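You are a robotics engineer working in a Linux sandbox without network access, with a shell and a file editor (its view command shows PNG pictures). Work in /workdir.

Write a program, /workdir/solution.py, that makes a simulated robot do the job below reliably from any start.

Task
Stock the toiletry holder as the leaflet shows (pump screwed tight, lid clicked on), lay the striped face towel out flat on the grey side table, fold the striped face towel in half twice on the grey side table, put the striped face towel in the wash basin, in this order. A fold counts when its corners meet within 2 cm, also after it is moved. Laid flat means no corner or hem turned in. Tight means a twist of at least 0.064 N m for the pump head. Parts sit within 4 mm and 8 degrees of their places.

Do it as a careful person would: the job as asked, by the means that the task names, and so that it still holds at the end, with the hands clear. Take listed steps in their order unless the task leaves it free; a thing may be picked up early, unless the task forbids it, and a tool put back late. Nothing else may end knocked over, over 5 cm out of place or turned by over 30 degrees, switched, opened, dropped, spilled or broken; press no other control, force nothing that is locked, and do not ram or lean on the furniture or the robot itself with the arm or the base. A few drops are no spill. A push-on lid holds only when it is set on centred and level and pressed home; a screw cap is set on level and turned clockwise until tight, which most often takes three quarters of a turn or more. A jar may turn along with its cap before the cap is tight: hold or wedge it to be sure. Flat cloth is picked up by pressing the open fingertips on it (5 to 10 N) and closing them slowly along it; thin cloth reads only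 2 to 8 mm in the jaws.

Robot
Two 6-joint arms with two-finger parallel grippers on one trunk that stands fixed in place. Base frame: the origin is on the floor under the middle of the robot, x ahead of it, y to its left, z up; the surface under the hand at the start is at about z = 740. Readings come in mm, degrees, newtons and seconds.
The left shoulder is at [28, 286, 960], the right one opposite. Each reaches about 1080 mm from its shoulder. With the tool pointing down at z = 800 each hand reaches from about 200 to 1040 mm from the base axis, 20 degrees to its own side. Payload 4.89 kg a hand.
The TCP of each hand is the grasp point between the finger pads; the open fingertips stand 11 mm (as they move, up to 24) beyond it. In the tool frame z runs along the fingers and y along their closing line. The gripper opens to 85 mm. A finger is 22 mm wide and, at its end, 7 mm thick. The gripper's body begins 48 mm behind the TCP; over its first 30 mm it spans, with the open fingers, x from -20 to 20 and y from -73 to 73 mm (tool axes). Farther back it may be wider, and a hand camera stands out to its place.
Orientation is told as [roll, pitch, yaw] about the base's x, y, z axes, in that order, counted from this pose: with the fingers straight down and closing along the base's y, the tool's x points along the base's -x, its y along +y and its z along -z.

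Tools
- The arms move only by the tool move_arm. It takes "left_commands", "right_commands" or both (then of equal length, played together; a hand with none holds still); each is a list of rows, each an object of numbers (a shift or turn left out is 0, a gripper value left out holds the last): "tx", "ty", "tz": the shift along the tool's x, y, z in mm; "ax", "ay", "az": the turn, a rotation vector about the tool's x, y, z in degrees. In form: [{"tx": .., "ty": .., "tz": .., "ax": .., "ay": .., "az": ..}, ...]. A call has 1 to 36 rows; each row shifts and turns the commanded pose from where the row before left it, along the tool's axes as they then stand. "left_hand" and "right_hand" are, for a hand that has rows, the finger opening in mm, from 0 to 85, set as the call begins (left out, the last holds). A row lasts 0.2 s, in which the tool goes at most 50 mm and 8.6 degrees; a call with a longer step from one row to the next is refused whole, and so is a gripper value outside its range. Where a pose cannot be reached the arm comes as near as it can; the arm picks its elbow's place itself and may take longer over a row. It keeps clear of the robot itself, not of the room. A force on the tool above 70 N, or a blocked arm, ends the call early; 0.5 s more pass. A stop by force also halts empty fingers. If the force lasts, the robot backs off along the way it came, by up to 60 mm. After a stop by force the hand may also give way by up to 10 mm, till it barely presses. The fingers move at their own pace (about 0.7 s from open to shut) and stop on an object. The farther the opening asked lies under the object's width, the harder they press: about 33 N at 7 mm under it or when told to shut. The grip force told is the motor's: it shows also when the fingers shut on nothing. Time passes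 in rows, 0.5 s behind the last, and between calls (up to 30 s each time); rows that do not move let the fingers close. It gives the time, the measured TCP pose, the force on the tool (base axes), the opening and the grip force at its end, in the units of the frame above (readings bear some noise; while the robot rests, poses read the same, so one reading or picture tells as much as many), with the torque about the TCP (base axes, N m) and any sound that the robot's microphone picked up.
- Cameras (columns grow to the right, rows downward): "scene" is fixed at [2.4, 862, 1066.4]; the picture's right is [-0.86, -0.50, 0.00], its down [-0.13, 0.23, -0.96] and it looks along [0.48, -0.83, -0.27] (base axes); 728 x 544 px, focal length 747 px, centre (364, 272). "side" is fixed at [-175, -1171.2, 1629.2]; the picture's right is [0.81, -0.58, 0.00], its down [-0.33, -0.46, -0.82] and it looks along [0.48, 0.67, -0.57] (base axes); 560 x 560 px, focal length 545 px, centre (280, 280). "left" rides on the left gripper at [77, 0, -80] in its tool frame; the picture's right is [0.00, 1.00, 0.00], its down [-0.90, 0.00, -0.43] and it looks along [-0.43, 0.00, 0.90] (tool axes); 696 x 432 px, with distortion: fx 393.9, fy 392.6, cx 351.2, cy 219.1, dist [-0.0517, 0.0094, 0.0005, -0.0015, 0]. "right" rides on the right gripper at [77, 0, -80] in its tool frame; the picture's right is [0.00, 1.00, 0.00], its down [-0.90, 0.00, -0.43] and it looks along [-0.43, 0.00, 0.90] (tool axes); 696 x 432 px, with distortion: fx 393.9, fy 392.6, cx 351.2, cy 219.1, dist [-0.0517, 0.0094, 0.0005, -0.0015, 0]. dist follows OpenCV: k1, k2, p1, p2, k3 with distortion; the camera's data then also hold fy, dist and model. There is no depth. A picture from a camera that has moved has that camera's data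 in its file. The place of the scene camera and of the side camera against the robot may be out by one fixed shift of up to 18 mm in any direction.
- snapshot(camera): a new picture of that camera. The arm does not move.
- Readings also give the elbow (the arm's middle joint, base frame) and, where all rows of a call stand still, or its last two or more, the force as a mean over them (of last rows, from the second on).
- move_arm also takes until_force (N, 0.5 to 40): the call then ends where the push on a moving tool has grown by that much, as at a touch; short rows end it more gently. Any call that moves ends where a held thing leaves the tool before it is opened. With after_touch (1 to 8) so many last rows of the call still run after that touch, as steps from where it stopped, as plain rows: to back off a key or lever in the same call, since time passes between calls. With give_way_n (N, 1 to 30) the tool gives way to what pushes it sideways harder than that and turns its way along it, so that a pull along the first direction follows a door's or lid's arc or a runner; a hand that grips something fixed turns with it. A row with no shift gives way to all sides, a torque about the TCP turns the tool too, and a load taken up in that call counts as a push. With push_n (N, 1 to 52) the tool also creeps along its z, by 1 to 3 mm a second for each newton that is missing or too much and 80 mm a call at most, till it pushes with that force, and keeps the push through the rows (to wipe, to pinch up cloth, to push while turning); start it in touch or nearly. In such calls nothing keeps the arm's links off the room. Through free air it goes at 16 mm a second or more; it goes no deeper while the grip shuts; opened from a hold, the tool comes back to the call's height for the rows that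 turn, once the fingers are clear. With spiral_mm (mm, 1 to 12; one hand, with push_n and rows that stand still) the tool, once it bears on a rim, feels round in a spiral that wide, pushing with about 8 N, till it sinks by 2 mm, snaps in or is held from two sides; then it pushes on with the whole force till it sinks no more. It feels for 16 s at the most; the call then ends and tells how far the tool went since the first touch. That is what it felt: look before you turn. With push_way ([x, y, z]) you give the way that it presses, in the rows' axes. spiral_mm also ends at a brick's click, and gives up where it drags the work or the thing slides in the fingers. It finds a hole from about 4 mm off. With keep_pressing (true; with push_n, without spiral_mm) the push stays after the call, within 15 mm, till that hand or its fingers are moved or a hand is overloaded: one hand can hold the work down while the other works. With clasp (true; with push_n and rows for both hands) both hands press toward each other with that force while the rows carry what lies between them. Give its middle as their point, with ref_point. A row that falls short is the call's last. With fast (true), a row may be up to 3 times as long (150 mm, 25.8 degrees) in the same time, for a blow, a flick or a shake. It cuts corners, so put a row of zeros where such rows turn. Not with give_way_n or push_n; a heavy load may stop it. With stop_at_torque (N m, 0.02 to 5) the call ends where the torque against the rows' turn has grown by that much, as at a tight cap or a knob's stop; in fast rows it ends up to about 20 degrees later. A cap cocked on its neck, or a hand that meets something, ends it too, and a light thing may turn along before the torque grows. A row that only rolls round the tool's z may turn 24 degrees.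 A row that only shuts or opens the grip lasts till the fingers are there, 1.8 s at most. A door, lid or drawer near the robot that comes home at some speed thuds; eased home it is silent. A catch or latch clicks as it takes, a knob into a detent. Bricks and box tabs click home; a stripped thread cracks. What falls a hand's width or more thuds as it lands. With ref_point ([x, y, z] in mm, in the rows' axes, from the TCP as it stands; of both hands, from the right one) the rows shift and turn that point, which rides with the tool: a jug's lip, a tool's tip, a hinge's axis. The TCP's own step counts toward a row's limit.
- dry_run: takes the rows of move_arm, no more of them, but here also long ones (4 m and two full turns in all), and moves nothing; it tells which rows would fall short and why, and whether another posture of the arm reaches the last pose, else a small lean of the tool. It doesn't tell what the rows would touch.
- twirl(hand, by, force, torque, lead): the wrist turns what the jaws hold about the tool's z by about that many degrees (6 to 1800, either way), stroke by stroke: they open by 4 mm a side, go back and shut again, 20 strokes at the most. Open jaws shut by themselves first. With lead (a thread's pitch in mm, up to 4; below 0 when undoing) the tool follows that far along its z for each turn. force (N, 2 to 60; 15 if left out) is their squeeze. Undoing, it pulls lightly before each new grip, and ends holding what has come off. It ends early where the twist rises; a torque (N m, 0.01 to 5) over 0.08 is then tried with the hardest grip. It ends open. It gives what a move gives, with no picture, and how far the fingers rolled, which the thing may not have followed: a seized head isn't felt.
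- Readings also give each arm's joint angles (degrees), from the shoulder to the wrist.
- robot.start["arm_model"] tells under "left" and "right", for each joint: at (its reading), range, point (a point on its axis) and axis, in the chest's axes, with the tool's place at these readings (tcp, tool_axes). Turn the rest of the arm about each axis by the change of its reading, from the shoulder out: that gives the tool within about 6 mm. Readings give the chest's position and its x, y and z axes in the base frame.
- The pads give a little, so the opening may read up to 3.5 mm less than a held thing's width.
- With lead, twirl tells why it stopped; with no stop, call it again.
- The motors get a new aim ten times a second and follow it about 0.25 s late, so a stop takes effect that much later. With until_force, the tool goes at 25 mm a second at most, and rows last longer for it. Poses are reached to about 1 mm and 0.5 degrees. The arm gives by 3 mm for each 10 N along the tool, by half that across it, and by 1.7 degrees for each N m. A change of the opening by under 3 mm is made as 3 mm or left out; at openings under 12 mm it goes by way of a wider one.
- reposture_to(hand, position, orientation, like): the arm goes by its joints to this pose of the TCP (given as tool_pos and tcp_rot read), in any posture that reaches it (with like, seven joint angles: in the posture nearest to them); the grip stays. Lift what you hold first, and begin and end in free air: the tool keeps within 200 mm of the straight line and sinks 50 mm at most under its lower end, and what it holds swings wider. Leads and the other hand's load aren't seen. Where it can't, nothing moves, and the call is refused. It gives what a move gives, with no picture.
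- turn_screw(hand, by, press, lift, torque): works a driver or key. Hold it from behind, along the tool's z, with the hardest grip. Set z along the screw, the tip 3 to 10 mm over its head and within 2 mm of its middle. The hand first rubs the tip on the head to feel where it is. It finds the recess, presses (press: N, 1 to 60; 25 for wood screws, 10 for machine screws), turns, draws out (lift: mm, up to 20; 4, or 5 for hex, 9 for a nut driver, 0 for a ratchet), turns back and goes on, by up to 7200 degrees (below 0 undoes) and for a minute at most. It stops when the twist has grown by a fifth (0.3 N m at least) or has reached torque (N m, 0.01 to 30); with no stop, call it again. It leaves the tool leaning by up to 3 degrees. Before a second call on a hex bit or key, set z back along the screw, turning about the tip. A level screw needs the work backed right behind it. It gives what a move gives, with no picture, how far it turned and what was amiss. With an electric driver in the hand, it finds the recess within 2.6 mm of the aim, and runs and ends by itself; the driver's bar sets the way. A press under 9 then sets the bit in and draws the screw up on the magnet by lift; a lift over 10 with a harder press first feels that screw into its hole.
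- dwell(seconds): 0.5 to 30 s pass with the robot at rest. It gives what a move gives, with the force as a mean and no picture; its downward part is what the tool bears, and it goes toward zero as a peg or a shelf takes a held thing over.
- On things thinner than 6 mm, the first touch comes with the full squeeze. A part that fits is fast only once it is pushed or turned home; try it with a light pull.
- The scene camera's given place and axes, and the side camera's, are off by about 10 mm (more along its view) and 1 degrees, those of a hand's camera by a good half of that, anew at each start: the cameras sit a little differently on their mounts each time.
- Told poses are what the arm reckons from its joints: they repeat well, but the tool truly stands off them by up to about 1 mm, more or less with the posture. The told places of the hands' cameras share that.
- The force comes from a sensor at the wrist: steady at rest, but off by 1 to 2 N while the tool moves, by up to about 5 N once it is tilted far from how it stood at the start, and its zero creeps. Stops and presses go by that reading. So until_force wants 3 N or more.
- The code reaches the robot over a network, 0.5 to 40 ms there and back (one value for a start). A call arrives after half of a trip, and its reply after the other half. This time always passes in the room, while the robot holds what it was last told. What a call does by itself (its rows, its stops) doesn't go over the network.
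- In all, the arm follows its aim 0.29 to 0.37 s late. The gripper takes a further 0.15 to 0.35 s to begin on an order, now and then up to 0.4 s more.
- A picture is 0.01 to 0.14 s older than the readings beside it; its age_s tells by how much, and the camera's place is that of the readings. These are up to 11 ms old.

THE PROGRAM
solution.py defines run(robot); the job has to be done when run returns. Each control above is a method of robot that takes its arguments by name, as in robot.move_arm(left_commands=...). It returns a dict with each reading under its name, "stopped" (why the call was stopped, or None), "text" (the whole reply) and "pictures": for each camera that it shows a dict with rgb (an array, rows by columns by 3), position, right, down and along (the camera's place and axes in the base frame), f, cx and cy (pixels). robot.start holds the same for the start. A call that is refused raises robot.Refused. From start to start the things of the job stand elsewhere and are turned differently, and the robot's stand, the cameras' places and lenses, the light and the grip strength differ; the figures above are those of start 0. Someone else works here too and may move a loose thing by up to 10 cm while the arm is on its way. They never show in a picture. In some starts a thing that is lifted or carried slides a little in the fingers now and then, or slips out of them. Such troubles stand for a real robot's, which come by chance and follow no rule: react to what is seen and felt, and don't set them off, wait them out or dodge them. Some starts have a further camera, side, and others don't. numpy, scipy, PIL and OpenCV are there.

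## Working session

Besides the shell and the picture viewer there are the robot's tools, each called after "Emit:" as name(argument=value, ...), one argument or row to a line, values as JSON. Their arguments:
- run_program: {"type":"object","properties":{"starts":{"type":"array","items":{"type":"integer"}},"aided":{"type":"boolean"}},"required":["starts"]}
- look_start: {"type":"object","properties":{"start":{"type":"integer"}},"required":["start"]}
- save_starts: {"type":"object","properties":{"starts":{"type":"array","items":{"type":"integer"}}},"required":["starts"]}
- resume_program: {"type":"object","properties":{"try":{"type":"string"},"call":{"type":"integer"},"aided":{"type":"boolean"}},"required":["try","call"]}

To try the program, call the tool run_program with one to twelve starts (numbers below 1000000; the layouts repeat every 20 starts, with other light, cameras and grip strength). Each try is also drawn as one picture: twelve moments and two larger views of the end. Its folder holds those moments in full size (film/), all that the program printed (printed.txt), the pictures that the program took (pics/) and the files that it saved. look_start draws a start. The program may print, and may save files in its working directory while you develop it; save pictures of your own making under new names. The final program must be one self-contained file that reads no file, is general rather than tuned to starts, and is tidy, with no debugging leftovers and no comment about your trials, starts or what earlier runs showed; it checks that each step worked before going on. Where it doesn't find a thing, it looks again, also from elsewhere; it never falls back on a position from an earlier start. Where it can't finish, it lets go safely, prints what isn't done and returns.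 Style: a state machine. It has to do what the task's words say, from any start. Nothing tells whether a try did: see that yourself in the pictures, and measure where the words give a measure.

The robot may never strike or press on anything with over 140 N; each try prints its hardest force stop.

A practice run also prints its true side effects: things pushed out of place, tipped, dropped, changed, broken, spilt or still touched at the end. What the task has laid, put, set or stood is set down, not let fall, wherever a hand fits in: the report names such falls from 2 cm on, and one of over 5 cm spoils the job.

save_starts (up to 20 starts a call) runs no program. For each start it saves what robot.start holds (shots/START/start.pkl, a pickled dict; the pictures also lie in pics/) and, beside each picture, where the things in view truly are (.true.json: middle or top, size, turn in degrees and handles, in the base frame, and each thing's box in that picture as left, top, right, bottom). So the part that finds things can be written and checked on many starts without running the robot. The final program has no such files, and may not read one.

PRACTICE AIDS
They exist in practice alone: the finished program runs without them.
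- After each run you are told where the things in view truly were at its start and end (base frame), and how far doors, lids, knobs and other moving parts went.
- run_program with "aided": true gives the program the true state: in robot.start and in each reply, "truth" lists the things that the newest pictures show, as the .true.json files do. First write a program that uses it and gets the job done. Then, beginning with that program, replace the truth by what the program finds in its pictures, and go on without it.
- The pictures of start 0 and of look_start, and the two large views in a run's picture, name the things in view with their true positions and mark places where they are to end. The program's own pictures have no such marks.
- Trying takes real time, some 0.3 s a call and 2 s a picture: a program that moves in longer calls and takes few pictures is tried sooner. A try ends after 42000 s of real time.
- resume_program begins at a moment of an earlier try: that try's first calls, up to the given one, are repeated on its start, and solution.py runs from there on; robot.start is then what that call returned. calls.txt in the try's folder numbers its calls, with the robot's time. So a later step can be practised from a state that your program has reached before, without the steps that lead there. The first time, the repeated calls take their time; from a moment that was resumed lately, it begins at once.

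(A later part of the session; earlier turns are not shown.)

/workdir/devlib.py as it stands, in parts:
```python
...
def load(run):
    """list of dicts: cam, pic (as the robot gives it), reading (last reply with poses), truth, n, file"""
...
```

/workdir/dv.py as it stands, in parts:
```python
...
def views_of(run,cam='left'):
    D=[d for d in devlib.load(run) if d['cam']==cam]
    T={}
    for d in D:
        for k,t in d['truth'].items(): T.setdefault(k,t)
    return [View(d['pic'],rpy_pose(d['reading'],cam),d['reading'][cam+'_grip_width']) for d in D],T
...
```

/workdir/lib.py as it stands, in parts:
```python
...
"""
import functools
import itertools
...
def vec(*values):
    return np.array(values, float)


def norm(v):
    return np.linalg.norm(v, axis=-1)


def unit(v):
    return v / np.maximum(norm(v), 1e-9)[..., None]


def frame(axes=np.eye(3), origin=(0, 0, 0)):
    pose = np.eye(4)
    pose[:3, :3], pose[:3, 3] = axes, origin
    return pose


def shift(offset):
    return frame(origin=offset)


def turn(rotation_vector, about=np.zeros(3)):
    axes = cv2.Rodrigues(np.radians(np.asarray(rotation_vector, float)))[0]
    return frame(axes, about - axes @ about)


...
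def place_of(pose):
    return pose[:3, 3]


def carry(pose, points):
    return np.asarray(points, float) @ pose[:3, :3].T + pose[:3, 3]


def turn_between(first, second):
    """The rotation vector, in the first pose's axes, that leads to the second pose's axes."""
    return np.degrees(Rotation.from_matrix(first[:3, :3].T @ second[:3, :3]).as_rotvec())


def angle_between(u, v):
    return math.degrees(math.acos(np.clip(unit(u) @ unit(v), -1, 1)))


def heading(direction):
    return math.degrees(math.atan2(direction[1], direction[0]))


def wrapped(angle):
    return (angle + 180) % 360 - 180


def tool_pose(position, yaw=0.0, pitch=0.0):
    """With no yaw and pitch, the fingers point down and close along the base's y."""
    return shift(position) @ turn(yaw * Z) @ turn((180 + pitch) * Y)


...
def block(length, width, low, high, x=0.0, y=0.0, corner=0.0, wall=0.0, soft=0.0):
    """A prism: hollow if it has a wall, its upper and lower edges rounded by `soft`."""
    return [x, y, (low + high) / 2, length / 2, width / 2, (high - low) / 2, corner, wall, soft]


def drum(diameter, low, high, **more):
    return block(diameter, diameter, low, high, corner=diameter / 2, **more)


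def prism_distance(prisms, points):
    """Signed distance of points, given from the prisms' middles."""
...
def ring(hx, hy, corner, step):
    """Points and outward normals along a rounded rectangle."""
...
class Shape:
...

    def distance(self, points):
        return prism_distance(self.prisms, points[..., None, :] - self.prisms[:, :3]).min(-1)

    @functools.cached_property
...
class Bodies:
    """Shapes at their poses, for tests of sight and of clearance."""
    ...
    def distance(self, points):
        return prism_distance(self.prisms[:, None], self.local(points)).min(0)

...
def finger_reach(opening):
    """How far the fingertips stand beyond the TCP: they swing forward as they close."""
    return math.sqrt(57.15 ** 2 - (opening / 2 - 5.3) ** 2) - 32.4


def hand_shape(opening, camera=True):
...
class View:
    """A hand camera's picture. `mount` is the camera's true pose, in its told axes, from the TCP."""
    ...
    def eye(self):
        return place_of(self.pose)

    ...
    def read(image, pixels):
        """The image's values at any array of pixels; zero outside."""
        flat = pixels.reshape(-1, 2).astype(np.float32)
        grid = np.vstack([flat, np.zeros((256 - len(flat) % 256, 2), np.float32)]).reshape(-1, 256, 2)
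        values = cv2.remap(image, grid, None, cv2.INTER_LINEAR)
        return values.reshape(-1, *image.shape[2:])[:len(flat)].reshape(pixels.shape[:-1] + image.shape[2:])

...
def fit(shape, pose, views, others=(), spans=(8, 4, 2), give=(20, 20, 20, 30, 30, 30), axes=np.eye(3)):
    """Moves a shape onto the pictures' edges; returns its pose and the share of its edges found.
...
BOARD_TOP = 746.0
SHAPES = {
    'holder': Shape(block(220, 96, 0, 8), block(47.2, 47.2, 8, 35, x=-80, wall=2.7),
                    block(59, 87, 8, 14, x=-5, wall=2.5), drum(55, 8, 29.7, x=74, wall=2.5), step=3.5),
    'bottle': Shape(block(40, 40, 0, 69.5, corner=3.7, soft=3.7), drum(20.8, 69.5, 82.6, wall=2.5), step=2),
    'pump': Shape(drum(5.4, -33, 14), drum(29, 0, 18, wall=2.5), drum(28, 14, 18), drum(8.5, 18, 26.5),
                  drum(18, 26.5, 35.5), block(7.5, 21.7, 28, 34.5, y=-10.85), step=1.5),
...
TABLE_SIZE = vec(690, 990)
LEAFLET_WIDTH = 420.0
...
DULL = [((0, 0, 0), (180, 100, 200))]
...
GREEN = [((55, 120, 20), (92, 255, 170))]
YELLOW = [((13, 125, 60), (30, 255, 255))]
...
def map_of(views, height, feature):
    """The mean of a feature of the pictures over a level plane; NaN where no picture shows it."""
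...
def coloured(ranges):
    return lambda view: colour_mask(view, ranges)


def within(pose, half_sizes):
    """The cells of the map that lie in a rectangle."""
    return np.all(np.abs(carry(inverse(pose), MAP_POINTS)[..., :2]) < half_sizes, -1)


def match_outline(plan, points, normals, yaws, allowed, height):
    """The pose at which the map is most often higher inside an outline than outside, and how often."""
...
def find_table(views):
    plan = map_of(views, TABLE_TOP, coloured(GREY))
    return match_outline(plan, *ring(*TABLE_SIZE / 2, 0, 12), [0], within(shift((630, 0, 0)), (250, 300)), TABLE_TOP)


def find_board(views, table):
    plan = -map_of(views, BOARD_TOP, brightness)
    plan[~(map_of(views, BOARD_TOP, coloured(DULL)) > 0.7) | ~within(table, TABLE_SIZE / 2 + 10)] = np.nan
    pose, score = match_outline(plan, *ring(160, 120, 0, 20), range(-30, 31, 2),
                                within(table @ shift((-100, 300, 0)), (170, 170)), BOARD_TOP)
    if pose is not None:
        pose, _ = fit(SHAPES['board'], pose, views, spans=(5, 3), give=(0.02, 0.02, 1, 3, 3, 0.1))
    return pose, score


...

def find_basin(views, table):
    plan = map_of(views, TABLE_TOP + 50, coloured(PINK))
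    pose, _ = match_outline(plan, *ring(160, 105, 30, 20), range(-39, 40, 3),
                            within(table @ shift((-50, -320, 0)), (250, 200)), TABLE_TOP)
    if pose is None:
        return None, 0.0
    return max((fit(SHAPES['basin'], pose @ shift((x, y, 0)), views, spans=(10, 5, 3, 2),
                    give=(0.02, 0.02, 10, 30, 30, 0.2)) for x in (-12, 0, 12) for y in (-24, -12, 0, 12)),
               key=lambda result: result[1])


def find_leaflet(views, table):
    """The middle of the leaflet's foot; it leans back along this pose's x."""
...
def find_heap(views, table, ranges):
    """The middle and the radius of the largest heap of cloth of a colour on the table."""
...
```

```bash
cd /workdir; python3 - <<'E'
s=open('/workdir/prog/30_table.py').read()
a=s.index("def find_board");b=s.index("def find_basin")
s=s[:a]+'''def board_guesses(views, table):
    """Likely poses of the dark board, the best first."""
    plan = -map_of(views, BOARD_TOP, brightness)
    plan[~(map_of(views, BOARD_TOP, coloured(DULL)) > 0.7) | ~within(table, TABLE_SIZE / 2 + 10)] = np.nan
    allowed = within(table @ shift((-70, 300, 0)), (135, 130))
    for _ in range(5):
        pose, _ = match_outline(plan, *ring(160, 120, 0, 20), range(-30, 31, 2), allowed, BOARD_TOP)
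        if pose is None:
            return
        yield fit(SHAPES['board'], pose, views, spans=(5, 3), give=(0.02, 0.02, 1, 3, 3, 0.1))[0]
        allowed &= ~within(pose, (12, 12))


def find_board(views, table, others):
    """The poses of the board and of the pump's stand, which is part of it."""
    for board in board_guesses(views, table):
        stand, share = fit(SHAPES['stand'], board @ shift((-20, 6, 0)), views, others,
                           give=(0.05, 0.05, 0.1, 10, 10, 0.5))
        if share > 0.35:
            return board, stand
    return None


'''+s[b:]
open('/workdir/prog/30_table.py','w').write(s)
E
cat > prog/40_robot.py <<'E'

# ---------------------------------------------------------------------------------------------
# The robot
# ---------------------------------------------------------------------------------------------

HANDS = ('left', 'right')
STILL = {'tx': 0.0}


class Setback(Exception):
    """A step did not go as planned."""


class Arm:
    """The kinematics of an arm in its usual posture, with the elbow and the wrist up."""

    def __init__(self, model, chest, tool):
        real = norm(np.array(model['axis'])) > 0.5
        self.rest, self.range = np.array(model['at'])[real], np.array(model['range'])[real]
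        self.points = carry(chest, model['point'])[real]
        self.axes = unit(np.array(model['axis'])[real] @ chest[:3, :3].T)
        self.tool = tool

    def forward(self, angles):
        """The tool's pose, and a point on each joint's axis and its direction."""
        pose, points, axes = np.eye(4), [], []
        for point, axis, angle in zip(self.points, self.axes, angles - self.rest):
            points.append(carry(pose, point))
            axes.append(pose[:3, :3] @ axis)
            pose = pose @ turn(axis * angle, point)
        return pose @ self.tool, np.array(points), np.array(axes)

    def solve(self, goal):
        """The joint angles for a pose of the tool, or None if it is out of reach."""
        angles = self.rest.copy()
        angles[-1] -= heading(self.tool[:3, :3].T @ goal[:3, 0] + self.tool[:3, :3].T @ np.cross(goal[:3, 1], -Z))
        for _ in range(25):
            pose, points, axes = self.forward(angles)
            twist = cv2.Rodrigues(goal[:3, :3] @ pose[:3, :3].T)[0][:, 0]
            miss = np.concatenate([place_of(goal) - place_of(pose), 200 * twist])
            if norm(miss) < 0.5:
                angles[-1] = wrapped(angles[-1])
                return angles if np.all((angles > self.range[:, 0]) & (angles < self.range[:, 1])) else None
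            effect = np.vstack([np.cross(axes, place_of(pose) - points).T, 200 * axes.T])
            step = np.degrees(np.linalg.solve(effect.T @ effect + 50 * np.eye(6), effect.T @ miss))
            angles += step * min(1, 25 / np.abs(step).max())
        return None

    def strain(self, pose):
        """A cost that grows toward the limits of the arm; infinite beyond them."""
        angles = self.solve(pose)
        if angles is None:
            return math.inf
        room = np.minimum(angles - self.range[:, 0], self.range[:, 1] - angles)
        if room.min() < 3 or angles[2] < 12 or not 18 < angles[4] < 162:
            return math.inf
        return np.sum(np.maximum(1 - room / 15, 0)) + max(30 - angles[2], 0) / 10 + ((angles[4] - 90) / 60) ** 4

    def sweep(self, start, goal, count):
        """Poses along the straight line, turned the way that keeps the wrist within its range."""
        first, last = self.solve(start), self.solve(goal)
        poses = []
        for part in np.linspace(0, 1, count + 1)[1:-1]:
            if first is None or last is None:
                axes = (start @ turn(part * turn_between(start, goal)))[:3, :3]
            else:
                axes = self.forward(first + part * (last - first))[0][:3, :3]
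            poses.append(frame(axes, place_of(start) + part * (place_of(goal) - place_of(start))))
        return poses + [goal]


class Hands:
    """Moves the hands through poses, and keeps the last readings."""

    def __init__(self, robot):
        self.robot, self.readings = robot, dict(robot.start)
        chest = frame(np.transpose(robot.start['chest axes']), robot.start['chest position'])
        self.arms = {hand: Arm(robot.start['arm_model'][hand], chest, self.pose(hand)) for hand in HANDS}
        self.mounts = dict.fromkeys(HANDS)

    def pose(self, hand='left'):
        axes = Rotation.from_euler('xyz', self.readings[hand + '_tcp_rot'], degrees=True).as_matrix()
        return frame(axes, self.readings[hand + '_tool_pos']) @ turn(180 * Y)

    def width(self, hand='left'):
        return self.readings[hand + '_grip_width']

    def force(self, hand='left'):
        return np.array(self.readings[hand + '_ft_force'], float)

    def moment(self, hand='left'):
        return np.array(self.readings[hand + '_moment'], float)

    def send(self, rows, **options):
        """Plays each hand's rows; returns why they were stopped, or None."""
        for first in range(0, len(next(iter(rows.values()))), 36):
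            commands = {hand + '_commands': steps[first:first + 36] for hand, steps in rows.items()}
            self.readings.update(self.robot.move_arm(**commands, **options))
            if self.readings['stopped']:
                break
        return self.readings['stopped']

    def follow(self, ways, step=45.0, twist=8.0, rest=0, **options):
        """Takes each hand through its poses, in rows of at most `step` mm and `twist` degrees."""
        now, rows = {hand: self.pose(hand) for hand in ways}, {hand: [] for hand in ways}
        for goals in zip(*ways.values()):
            legs = {hand: (place_of(goal) - place_of(now[hand]), turn_between(now[hand], goal))
                    for hand, goal in zip(ways, goals)}
            count = math.ceil(max(max(norm(way) / step, norm(spin) / twist, 1) for way, spin in legs.values()))
            for hand, (way, spin) in legs.items():
                for _ in range(count):
                    move = now[hand][:3, :3].T @ way / count
                    rows[hand].append(dict(zip(('tx', 'ty', 'tz', 'ax', 'ay', 'az'), map(float, (*move, *spin / count)))))
                    now[hand] = now[hand] @ shift(move) @ turn(spin / count)
        return self.send({hand: steps + [STILL] * rest for hand, steps in rows.items()}, **options)

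    def go(self, *poses, hand='left', **options):
        return self.follow({hand: poses}, **options)

    def grip(self, opening, hand='left'):
        self.send({hand: [STILL]}, **{hand + '_hand': float(np.clip(opening, 0, 85))})
        return self.width(hand)

    def arrived(self, pose, hand='left'):
        now = self.pose(hand)
        return norm(place_of(now) - place_of(pose)) < 5 and norm(turn_between(now, pose)) < 3

    def snapshot(self, hand='left'):
        picture = self.robot.snapshot(camera=hand)['pictures'][hand]
        return View(picture, self.pose(hand), self.width(hand), self.mounts[hand])


def viewpoint(target, distance, yaw, pitch):
    """The tool's pose from which its camera sees the target a little above the picture's middle."""
    axes = tool_pose((0, 0, 0), yaw, pitch)[:3, :3]
    return frame(axes, target - axes @ (vec(77, 0, -80) + distance * vec(-0.29, 0, 0.957)))

E
cat > prog/50_plan.py <<'E'

# ---------------------------------------------------------------------------------------------
# Planning how to take a part and where to bring it
# ---------------------------------------------------------------------------------------------

# In the leaflet's order: what a part sits on, where, how far it goes in, and the turns that look alike.
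Seat = collections.namedtuple('Seat', 'parent offset depth turns')
ANY_TURN = range(0, 360, 15)
SEATS = {
    'bottle': Seat('holder', vec(-80, 0, 8), 27, range(0, 360, 90)),
    'pump': Seat('bottle', vec(0, 0, 69), 14, ANY_TURN),
    'dish': Seat('holder', vec(-5, 0, 8), 6, (0, 180)),
    'soap': Seat('dish', vec(0, 0, 12), 6, (0, 180)),
    'beaker': Seat('holder', vec(74, 0, 8), 22, ANY_TURN),
    'lid': Seat('beaker', vec(0, 0, 62), 8, ANY_TURN),
}

# Where a part may be held: the height on its axis, its width there, the hand's yaws and pitches about
# that point, and how far the fingertips go past it.
Hold = collections.namedtuple('Hold', 'height width yaws pitches bites')
SLIGHT = (0, 10, -10, 20, -20)
STEEP = (0, 15, -15, 30, -30, 45, -45, 55, -55, 65, -65)
HOLDS = {
    'bottle': [Hold(56, 40, range(0, 360, 90), STEEP, (12,))],
    'pump': [Hold(9, 29, ANY_TURN, STEEP, (8, 6))],
    'dish': [Hold(13, 80, (0, 180), SLIGHT, (5, 3)), Hold(13, 52, (90, 270), SLIGHT, (5, 3))],
    'soap': [Hold(13, 68, (0, 180), SLIGHT, (5, 3)), Hold(13, 42, (90, 270), SLIGHT, (5, 3))],
    'beaker': [Hold(56, 47, ANY_TURN, STEEP, (12,))],
    'lid': [Hold(6, 55, ANY_TURN, (0,), (4, 2.5))],
}

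# `tool` is the tool's pose in the part's frame.
Grasp = collections.namedtuple('Grasp', 'cost tool width opening')

BACK_OFF = 55.0


@functools.lru_cache(maxsize=None)
def hand_points(opening):
    """Points all over the hand, close together on the fingers."""
    points = []
    for x, y, z, hx, hy, hz, corner, _, _ in hand_shape(opening).prisms:
        step = 5 if z + hz > -12 else 14
        outline = ring(hx, hy, corner, step)[0]
        points += [outline + (x, y, level) for level in np.linspace(z - hz, z + hz, 2 + int(hz / step))]
    return np.vstack(points)


def crowding(bodies, poses, opening):
    """A cost that grows as the hand comes near the bodies; infinite where it touches one."""
    gaps = np.min([bodies.gaps(carry(pose, hand_points(round(opening)))) for pose in poses], 0)
    return math.inf if gaps.min() < 1 else np.sum(np.maximum(1 - gaps / 10, 0) ** 2) * 3


def backed(tool, distance):
    return tool @ shift(-distance * Z)


def lean(tool):
    return angle_between(tool[:3, 2], -Z)


def pose_cost(arm, bodies, tool, width, opening):
    """How awkward it is to bring the open hand to a pose and to close it there."""
    cost = (lean(tool) / 35) ** 2 if lean(tool) < 72 else math.inf
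    for more in (lambda: crowding(bodies, [backed(tool, d) for d in (0, 20, BACK_OFF)], opening) / 2,
                 lambda: crowding(bodies, [tool], width) / 2,
                 lambda: max(arm.strain(tool), arm.strain(backed(tool, BACK_OFF)))):
        cost += more() if cost < math.inf else 0
    return cost


def grasps_on(name, pose, holds):
    """All the ways to hold a part in which the hand touches it with its pads alone."""
    shape, upward = SHAPES[name], pose[2, :3]
    for hold in holds:
        phase = heading(upward) if hold.yaws is ANY_TURN and upward[2] < 0.99 else 0
        for yaw, pitch, bite in itertools.product(hold.yaws, hold.pitches, hold.bites):
            tool = tool_pose(hold.height * Z, phase + yaw, pitch) @ shift((bite - finger_reach(hold.width)) * Z)
            if lean(pose @ tool) > 65 or shape.distance(carry(tool, hand_points(hold.width + 2))).min() < 0.2:
                continue
            for room in (20, 10):
                cost = (hold.bites[0] - bite) * 0.15 + (20 - room) * 0.04 + (pitch / 60) ** 2
                yield Grasp(cost, tool, hold.width, min(hold.width + room, 85))


def seat_poses(name, parent):
    return [parent @ shift(SEATS[name].offset) @ turn(angle * Z) for angle in SEATS[name].turns]


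def best_goal(arm, bodies, grasp, goals, ceiling=math.inf):
    """The part's goal that is easiest to reach with a grasp, and its cost."""
    here, best = arm.solve(arm.last_pick), (ceiling, None)
    for goal in goals:
        tool = goal @ grasp.tool
        cost = pose_cost(arm, bodies, tool, grasp.width, min(grasp.width + 10, 85))
        if cost < best[0]:
            cost += abs(arm.solve(tool)[-1] - here[-1]) / 300
            if cost < best[0]:
                best = (cost, goal)
    return best


def plan_move(arm, bodies, name, pose, goals, holds, shunned=()):
    """The cheapest grasp, and the goal for it; (None, None) if the part cannot be brought there."""
    picks = [(grasp.cost + pose_cost(arm, bodies, pose @ grasp.tool, grasp.width, grasp.opening)
              + sum(1.5 for tool in shunned if norm(turn_between(tool, pose @ grasp.tool)) < 10), grasp)
             for grasp in grasps_on(name, pose, holds)]
    best = (math.inf, None, None)
    for cost, grasp in sorted(picks, key=lambda pick: pick[0])[:40]:
        if cost + (min(lean(goal @ grasp.tool) for goal in goals) / 35) ** 2 < best[0]:
            more, goal = best_goal(arm, bodies, grasp, pose @ grasp.tool, goals)
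            if cost + more < best[0]:
                best = (cost + more, grasp, goal)
    return best

E
python3 - <<'E'
s=open('/workdir/prog/50_plan.py').read()
s=s.replace("def best_goal(arm, bodies, grasp, goals, ceiling=math.inf):","def best_goal(arm, bodies, grasp, start, goals):").replace("arm.solve(arm.last_pick), (ceiling, None)","arm.solve(start), (math.inf, None)")
open('/workdir/prog/50_plan.py','w').write(s)
s=open('/workdir/prog/10_shapes.py').read()
s=s.replace('''    def distance(self, points):
        return prism_distance(self.prisms[:, None], self.local(points)).min(0)
''','''    def gaps(self, points):
        """How near the points come to each prism; 25 for all that are farther."""
        local = self.local(points)
        prism, point = np.nonzero(np.all(np.abs(local) < self.prisms[:, None, 3:6] + 25, -1))
        gaps = np.full(len(self.prisms), 25.0)
        np.minimum.at(gaps, prism, prism_distance(self.prisms[prism], local[prism, point]))
        return gaps
''')
open('/workdir/prog/10_shapes.py','w').write(s)
E
sed -i 's/^import functools/import collections\nimport functools/' prog/00_head.py
cat >> prog/30_table.py <<'E'

def surroundings(table, board, leaflet, heaps):
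    """Rough shapes of what stands around the parts: both tables, the board, the leaflet, cloth."""
    placed = [(Shape(block(*TABLE_SIZE, -60, 0), block(1400, 600, -60, 44, y=TABLE_SIZE[1] / 2 + 325)), table),
              (SHAPES['board'], board),
              (Shape(block(80, LEAFLET_WIDTH + 50, -20, 290, x=36)), leaflet @ turn(18 * Y))]
    for middle, radius, height in heaps:
        placed.append((Shape(drum(1.8 * radius, 0, height, soft=0.45 * height)), shift(middle)))
    return placed

E
cat prog/*.py > lib.py
cat > t_plan.py <<'E'
from dv import *
import sys,pickle
for s in map(int,sys.argv[1:]):
    V,_=views_of(f'007_start{s}');m,P=pickle.load(open(f'v/f{s}.pkl','rb'));P.pop('stand',0)
    for v in V:v.mount=m
    class R: start=pickle.load(open(f'shots/{s}/start.pkl','rb'))
    H=Hands(R);arm=H.arms['left'];W=[V[0],V[-3],V[-2]]
    tb=find_table(V[:5]+W[1:])[0];b,P['stand']=find_board(V[:5],tb,[(SHAPES[k],p) for k,p in P.items()])
    room=surroundings(tb,b,find_leaflet(W,tb)[0],[(*find_heap(W,tb,c),h) for c,h in ((GREEN,112),(YELLOW,70))])
    print(s,end=' ');t=time.time()
    for n in SEATS:
        B=Bodies(room+[(SHAPES[k],p) for k,p in P.items() if k!=n]);goals=seat_poses(n,P[SEATS[n].parent])
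        c,g,goal=plan_move(arm,B,n,P[n],goals,HOLDS[n])
        if g is None: print(n,'NONE',end=' | ');P[n]=goals[0];continue
        print(f'{n} {c:.1f} w{g.width}/{g.opening} l{lean(P[n]@g.tool):.0f}/{lean(goal@g.tool):.0f} j{arm.solve(P[n]@g.tool)[-1]:.0f}/{arm.solve(goal@g.tool)[-1]:.0f}',end=' | ');P[n]=goal
    print(round(time.time()-t))
E
export OMP_NUM_THREADS=1 OPENBLAS_NUM_THREADS=1; python3 t_plan.py 0 3 4 6 7 8 > o1.txt 2>&1 & python3 t_plan.py 9 10 13 14 18 19 >o2.txt 2>&1; wait; cat o1.txt o2.txt
```

```text
0 bottle 0.2 w40/60 l12/0 j114/114 | pump NONE | dish 1.1 w80/85 l2/0 j-75/-73 | soap 1.5 w68/85 l3/0 j-96/-73 | beaker 0.0 w47/67 l1/0 j-60/-66 | lid 1.4 w55/75 l0/0 j-147/-141 | 9
3 bottle 0.0 w40/60 l0/4 j-88/-93 | pump NONE | dish 1.1 w80/85 l0/4 j85/94 | soap 1.3 w68/85 l9/4 j7/94 | beaker 0.0 w47/67 l0/4 j143/146 | lid 1.5 w55/75 l0/4 j-136/-139 | 8
4 bottle 0.9 w40/60 l25/15 j-123/-77 | pump NONE | dish NONE | soap 1.2 w68/85 l2/0 j-2/-90 | beaker 0.0 w47/67 l1/0 j-66/-68 | lid 1.3 w55/75 l0/0 j-142/-143 | 9
6 bottle 0.0 w40/60 l0/0 j68/73 | pump NONE | dish 2.9 w80/85 l1/0 j89/80 | soap 1.0 w68/85 l1/0 j62/80 | beaker 0.0 w47/67 l0/0 j68/74 | lid NONE | 6
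7 bottle 0.0 w40/60 l0/1 j-92/-92 | pump NONE | dish 1.3 w80/85 l1/1 j-79/-100 | soap 1.3 w68/85 l2/1 j-105/-100 | beaker 0.2 w47/67 l11/1 j-100/-96 | lid 1.4 w55/75 l1/1 j-158/-153 | 10
8 bottle 0.1 w40/60 l0/0 j-66/-96 | pump NONE | dish 1.1 w80/85 l1/0 j102/92 | soap 1.3 w68/85 l2/0 j-4/92 | beaker 0.2 w47/67 l14/0 j-72/-70 | lid 1.3 w55/75 l1/0 j17/10 | 10
9 bottle 0.0 w40/60 l0/0 j64/75 | pump NONE | dish NONE | soap NONE | beaker 0.0 w47/67 l0/0 j-146/-150 | lid 1.4 w55/75 l1/0 j4/0 | 8
10 bottle 0.0 w40/60 l0/0 j-113/-108 | pump 2.5 w29/49 l3/0 j-14/-18 | dish 2.9 w80/85 l1/0 j87/79 | soap 1.3 w68/85 l3/0 j111/79 | beaker 0.0 w47/67 l0/0 j-140/-138 | lid 1.5 w55/75 l0/0 j4/-3 | 12
13 bottle 2.4 w40/60 l15/15 j29/-15 | pump NONE | dish 1.1 w80/85 l1/0 j96/85 | soap 1.8 w68/85 l4/0 j-135/-95 | beaker 0.0 w47/67 l0/0 j56/49 | lid 1.9 w55/75 l0/0 j38/34 | 9
14 bottle 0.0 w40/60 l0/1 j73/80 | pump NONE | dish 1.5 w80/85 l1/1 j9/-107 | soap 1.1 w68/85 l4/1 j-120/-107 | beaker 0.0 w47/67 l1/1 j65/67 | lid 1.5 w55/75 l0/1 j-17/-23 | 10
18 bottle 0.1 w40/60 l0/0 j-95/-79 | pump NONE | dish 1.1 w80/85 l1/0 j-76/-88 | soap NONE | beaker 0.1 w47/67 l1/0 j-87/-83 | lid NONE | 6
19 bottle 0.0 w40/60 l0/2 j155/156 | pump NONE | dish NONE | soap 1.6 w68/85 l1/2 j-2/72 | beaker 0.0 w47/67 l0/2 j152/155 | lid NONE | 6
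```

```bash
cd /workdir; cat > t1.py <<'E'
from dv import *
import sys,pickle,collections
for s,n0 in ((6,'pump'),(13,'pump'),(19,'pump'),(4,'dish'),(9,'soap'),(18,'lid')):
    V,_=views_of(f'007_start{s}');m,P=pickle.load(open(f'v/f{s}.pkl','rb'));P.pop('stand',0)
    for v in V:v.mount=m
    class R: start=pickle.load(open(f'shots/{s}/start.pkl','rb'))
    H=Hands(R);arm=H.arms['left'];W=[V[0],V[-3],V[-2]]
    tb=find_table(V[:5]+W[1:])[0];b,P['stand']=find_board(V[:5],tb,[(SHAPES[k],p) for k,p in P.items()])
    room=surroundings(tb,b,find_leaflet(W,tb)[0],[(*find_heap(W,tb,c),h) for c,h in ((GREEN,112),(YELLOW,70))])
    for n in SEATS:
        goals=seat_poses(n,P[SEATS[n].parent])
        if n!=n0: P[n]=goals[0];continue
        B=Bodies(room+[(SHAPES[k],p) for k,p in P.items() if k!=n])
        lab=['table','wood','board','leaf','shirt','towel']+[k for k in P if k!=n for _ in SHAPES[k].prisms]
        print(s,n,place_of(P[n]),angle_between(P[n][:3,2],Z))
        def why(t,w,o):
            g=np.min([B.gaps(carry(p,hand_points(o_))) for p,o_ in ((t,w),(t,o),(backed(t,20),o),(backed(t,55),o))],0)
            return f'l{lean(t):.0f} {lab[g.argmin()]} {g.min():.1f} st{arm.strain(t):.1f}'
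        G=[g for g in grasps_on(n,P[n],HOLDS[n]) if g.opening<g.width+11]
        G.sort(key=lambda g:-min(B.gaps(carry(P[n]@g.tool,hand_points(g.opening)))))
        print(len(G))
        for g in G[:4]: print('  ',g.width,why(P[n]@g.tool,g.width,g.opening),'->',[why(q@g.tool,g.width,g.opening) for q in goals[::max(1,len(goals)//3)]])
        break
E
python3 t1.py
```

```text
6 pump [438.45 393.91 760.24] 89.0551003944477
104
   29 l24 board 4.3 st0.6 -> ['l65 bottle -4.0 st0.5', 'l65 bottle -4.0 st0.0', 'l65 bottle -3.5 st0.4']
   29 l24 board 4.3 st1.4 -> ['l65 bottle -4.0 st0.5', 'l65 wood -9.9 st0.5', 'l65 bottle -3.5 st0.1']
   29 l24 board 2.5 st0.6 -> ['l65 bottle -4.9 st0.5', 'l65 bottle -4.9 st0.0', 'l65 bottle -3.5 st0.4']
   29 l24 board 2.5 st1.4 -> ['l65 bottle -4.9 st0.5', 'l65 wood -10.7 st0.5', 'l65 bottle -3.5 st0.1']
13 pump [410.5  300.74 759.85] 89.34085548004646
104
   29 l24 board 2.3 stinf -> ['l65 bottle -4.9 st0.3', 'l65 bottle -4.9 st0.0', 'l65 bottle -3.5 st1.2']
   29 l24 board 2.3 stinf -> ['l65 bottle -4.9 st0.3', 'l65 wood -12.8 st0.4', 'l65 bottle -3.5 st0.6']
   29 l24 beaker 3.1 stinf -> ['l65 bottle -4.0 st0.3', 'l65 bottle -4.0 st0.0', 'l65 bottle -3.5 st1.3']
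   29 l24 beaker 3.1 stinf -> ['l65 bottle -4.0 st0.3', 'l65 wood -12.0 st0.4', 'l65 bottle -3.5 st0.7']
19 pump [518.76 429.36 760.03] 90.49837897791116
92
   29 l35 stand -1.4 st0.1 -> ['l56 bottle -4.0 st0.7', 'l57 bottle -4.0 st0.0', 'l53 bottle -4.0 st0.3']
   29 l35 stand -1.4 st0.8 -> ['l56 bottle -4.0 st0.7', 'l57 shirt -12.4 st0.7', 'l53 bottle -4.0 st0.3']
   29 l35 stand -1.3 st0.1 -> ['l56 bottle -4.0 st0.7', 'l57 bottle -5.1 st0.0', 'l53 bottle -4.3 st0.3']
   29 l35 stand -1.3 st0.8 -> ['l56 bottle -4.0 st0.7', 'l57 shirt -12.3 st0.7', 'l53 bottle -4.3 st0.3']
4 dish [541.27 195.28 746.68] 1.1011256340726163
60
   52 l1 board 10.2 st0.0 -> ['l0 bottle -7.3 stinf', 'l0 bottle -7.3 st0.0']
   52 l10 board 8.4 st0.6 -> ['l10 bottle -8.0 st0.0', 'l10 bottle -8.0 stinf']
   52 l10 board 8.4 st0.0 -> ['l10 bottle -8.0 stinf', 'l10 bottle -8.0 st0.0']
   52 l1 board 8.2 st0.0 -> ['l0 bottle -9.3 stinf', 'l0 bottle -9.3 st0.0']
9 soap [379.2  463.39 746.12] 1.6157126821193295
40
   68 l2 board 10.1 st0.8 -> ['l0 shirt -2.8 st0.0', 'l0 shirt -2.8 st0.0']
   68 l2 board 10.1 st0.3 -> ['l0 shirt -2.8 st0.0', 'l0 shirt -2.8 st0.0']
   42 l2 board 10.7 st0.3 -> ['l0 pump -2.2 st0.0', 'l0 pump -2.2 stinf']
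   42 l2 board 10.7 st0.3 -> ['l0 pump -2.2 stinf', 'l0 pump -2.2 st0.0']
18 lid [262.5  273.57 746.43] 0.16252496287560375
48
   55 l0 board 4.1 stinf -> ['l0 beaker 4.1 st0.0', 'l0 beaker 4.1 st0.0', 'l0 beaker 4.1 st0.0']
   55 l0 board 4.1 stinf -> ['l0 beaker 4.1 st0.0', 'l0 beaker 4.1 stinf', 'l0 beaker 4.1 st0.0']
   55 l0 board 4.1 stinf -> ['l0 beaker 4.1 st0.0', 'l0 beaker 4.1 st0.0', 'l0 beaker 4.1 st0.0']
   55 l0 board 4.1 stinf -> ['l0 beaker 4.1 st0.0', 'l0 beaker 4.1 st0.8', 'l0 beaker 4.1 st0.0']
```

```bash
cd /workdir; python3 - <<'E'
s=open('/workdir/prog/30_table.py').read()
s=s.replace("Shape(drum(1.8 * radius, 0, height, soft=0.45 * height))","Shape(drum(1.5 * radius, 0, 35, soft=15), drum(radius, 0, height, soft=30))")
open('/workdir/prog/30_table.py','w').write(s)
s=open('/workdir/prog/50_plan.py').read()
s=s.replace("Seat('bottle', vec(0, 0, 69), 14, ANY_TURN)","Seat('bottle', vec(0, 0, 76), 7, ANY_TURN)")
s=s.replace("[Hold(9, 29, ANY_TURN, STEEP, (8, 6))]","[Hold(10, 29, ANY_TURN, STEEP, (7, 4))]")
s=s.replace("[Hold(6, 55, ANY_TURN, (0,), (4, 2.5))]","[Hold(6, 55, ANY_TURN, SLIGHT, (4, 2))]")
open('/workdir/prog/50_plan.py','w').write(s)
E
cat prog/*.py > lib.py
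export OMP_NUM_THREADS=1 OPENBLAS_NUM_THREADS=1; python3 t_plan.py 0 3 4 6 7 8 > o1.txt 2>&1 & python3 t_plan.py 9 10 13 14 18 19 >o2.txt 2>&1; wait; cat o1.txt o2.txt; python3 - <<'E'
from dv import *
import pickle
class R: start=pickle.load(open(f'shots/18/start.pkl','rb'))
arm=Hands(R).arms['left']
for p in ((262,273,760),(262,273,815),(262,273,900),(250,420,770),(410,300,770),(300,420,770)):
  for pit in (0,20,-20): print(p,pit,arm.solve(tool_pose(p,0,pit)))
E
```

```text
0 bottle 0.2 w40/60 l12/0 j114/114 | pump NONE | dish 1.1 w80/85 l2/0 j-75/-73 | soap 1.5 w68/85 l3/0 j-96/-73 | beaker 0.0 w47/67 l1/0 j-60/-66 | lid 1.4 w55/75 l0/0 j-147/-141 | 10
3 bottle 0.0 w40/60 l0/4 j-88/-93 | pump 8.4 w29/39 l35/51 j83/-5 | dish 1.1 w80/85 l0/4 j85/94 | soap 1.3 w68/85 l9/4 j7/94 | beaker 0.0 w47/67 l0/4 j143/146 | lid 1.5 w55/75 l0/4 j-136/-139 | 10
4 bottle 0.9 w40/60 l25/15 j-123/-77 | pump 10.9 w29/39 l43/65 j23/16 | dish NONE | soap 1.2 w68/85 l2/0 j-2/-90 | beaker 0.0 w47/67 l1/0 j-66/-68 | lid 1.2 w55/75 l0/0 j-142/-143 | 10
6 bottle 0.0 w40/60 l0/0 j68/73 | pump 7.8 w29/49 l24/65 j9/-1 | dish 2.9 w80/85 l1/0 j89/80 | soap 1.0 w68/85 l1/0 j62/80 | beaker 0.0 w47/67 l0/0 j68/74 | lid 2.0 w55/75 l6/10 j138/132 | 9
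7 bottle 0.0 w40/60 l0/1 j-92/-92 | pump 10.4 w29/49 l55/55 j66/9 | dish 1.3 w80/85 l1/1 j-79/-100 | soap 1.3 w68/85 l2/1 j-105/-100 | beaker 0.2 w47/67 l11/1 j-100/-96 | lid 1.3 w55/75 l1/1 j-158/-153 | 11
8 bottle 0.1 w40/60 l0/0 j-66/-96 | pump 7.0 w29/49 l24/65 j17/7 | dish 1.1 w80/85 l1/0 j102/92 | soap 1.3 w68/85 l2/0 j-4/-88 | beaker 0.2 w47/67 l14/0 j-72/-70 | lid 1.3 w55/75 l1/0 j17/10 | 10
9 bottle 0.0 w40/60 l0/0 j64/75 | pump 10.6 w29/39 l26/65 j70/18 | dish 1.1 w80/85 l1/0 j91/82 | soap 1.5 w68/85 l2/0 j-12/82 | beaker 0.0 w47/67 l0/0 j-146/-150 | lid 1.3 w55/75 l1/0 j4/0 | 10
10 bottle 0.0 w40/60 l0/0 j-113/-108 | pump 0.8 w29/49 l3/0 j-14/-18 | dish 2.9 w80/85 l1/0 j87/79 | soap 1.3 w68/85 l3/0 j111/79 | beaker 0.0 w47/67 l0/0 j-140/-138 | lid 1.4 w55/75 l0/0 j4/-3 | 14
13 bottle 2.4 w40/60 l15/15 j29/-15 | pump NONE | dish 1.1 w80/85 l1/0 j96/85 | soap 1.8 w68/85 l4/0 j45/85 | beaker 0.0 w47/67 l0/0 j56/49 | lid 1.9 w55/75 l0/0 j38/34 | 10
14 bottle 0.0 w40/60 l0/1 j73/80 | pump 11.3 w29/39 l43/65 j164/-1 | dish 1.5 w80/85 l1/1 j9/-107 | soap 1.1 w68/85 l4/1 j60/74 | beaker 0.0 w47/67 l1/1 j65/67 | lid 1.4 w55/75 l0/1 j-17/-23 | 10
18 bottle 0.1 w40/60 l0/0 j-95/-79 | pump 11.8 w29/39 l29/65 j74/8 | dish 1.1 w80/85 l1/0 j-76/-88 | soap NONE | beaker 0.1 w47/67 l1/0 j-87/-83 | lid 2.4 w55/75 l10/10 j-24/-21 | 9
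19 bottle 0.0 w40/60 l0/2 j155/156 | pump NONE | dish NONE | soap 1.6 w68/85 l1/2 j-2/72 | beaker 0.0 w47/67 l0/2 j152/155 | lid 2.2 w55/75 l2/12 j-19/-22 | 8
(262, 273, 760) 0 [  3.6    3.32 163.96 167.31  89.99   3.58]
(262, 273, 760) 20 [  2.58   6.06 151.07 137.18  89.11   2.41]
(262, 273, 760) -20 None
(262, 273, 815) 0 [  3.61 -18.3  159.75 141.48  89.99   3.59]
(262, 273, 815) 20 [  2.58  -6.48 147.77 121.33  89.11   2.41]
(262, 273, 815) -20 None
(262, 273, 900) 0 [  3.6  -35.07 150.12 115.08  89.99   3.58]
(262, 273, 900) 20 [  2.58 -19.24 139.89 100.7   89.11   2.41]
(262, 273, 900) -20 [  5.86 -50.31 160.96 130.59  91.99   5.49]
(250, 420, 770) 0 None
(250, 420, 770) 20 [-29.42  -2.62 158.24 138.06  99.65 -27.95]
(250, 420, 770) -20 None
(410, 300, 770) 0 [ -2.31  12.97 144.61 157.61  89.99  -2.33]
(410, 300, 770) 20 [ -1.86  17.64 130.66 128.35  90.63  -1.77]
(410, 300, 770) -20 [ -3.05  21.68 156.93 198.61  88.95  -2.88]
(300, 420, 770) 0 None
(300, 420, 770) 20 [-24.53   4.4  150.51 136.62  98.14 -23.24]
(300, 420, 770) -20 None
```

```bash
cd /workdir; sed -i "s/for s,n0 in .*/for s,n0 in ((4,'dish'),(19,'dish'),(0,'pump'),(13,'pump')):/; s/if g.opening<g.width+11\]/if g.opening<g.width+11 and g.width!=52 and arm.strain(P[n]@g.tool)<9]/" t1.py; python3 t1.py
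```

```text
4 dish [541.27 195.28 746.68] 1.1011256340726163
40
   80 l21 soap 2.3 st0.0 -> ['l20 pump -2.3 st0.0', 'l20 beaker 0.4 st0.0']
   80 l21 soap 2.3 st0.0 -> ['l20 pump -2.3 st0.0', 'l20 beaker 0.4 st0.0']
   80 l21 soap 2.3 st0.0 -> ['l20 stand -2.1 st0.0', 'l20 beaker 0.4 st0.0']
   80 l21 soap 2.3 st0.0 -> ['l20 stand -2.1 st0.0', 'l20 beaker 0.4 st0.0']
19 dish [490.36 294.55 745.67] 0.8612373984812094
40
   80 l21 soap 2.5 st0.0 -> ['l20 pump -2.3 st0.0', 'l20 beaker 0.4 st0.0']
   80 l21 soap 2.5 st0.0 -> ['l20 pump -2.3 st0.0', 'l20 beaker 0.4 st0.0']
   80 l21 soap 2.5 st0.0 -> ['l20 stand -2.1 st0.0', 'l20 beaker 0.4 st0.0']
   80 l21 soap 2.5 st0.0 -> ['l20 stand -2.1 st0.0', 'l20 beaker 0.4 st0.0']
0 pump [399.83 229.23 764.43] 107.2195808595909
54Traceback (most recent call last):
  File "/workdir/t1.py", line 22, in <module>
    for g in G[:4]: print('  ',g.width,why(P[n]@g.tool,g.width,g.opening),'->',[why(q@g.tool,g.width,g.opening) for q in goals[::max(1,len(goals)//3)]])
                                       ~~~^^^^^^^^^^^^^^^^^^^^^^^^^^^^^^^
  File "/workdir/t1.py", line 18, in why
    return f'l{lean(t):.0f} {lab[g.argmin()]} {g.min():.1f} st{arm.strain(t):.1f}'
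                             ~~~^^^^^^^^^^^^
IndexError: list index out of range
```

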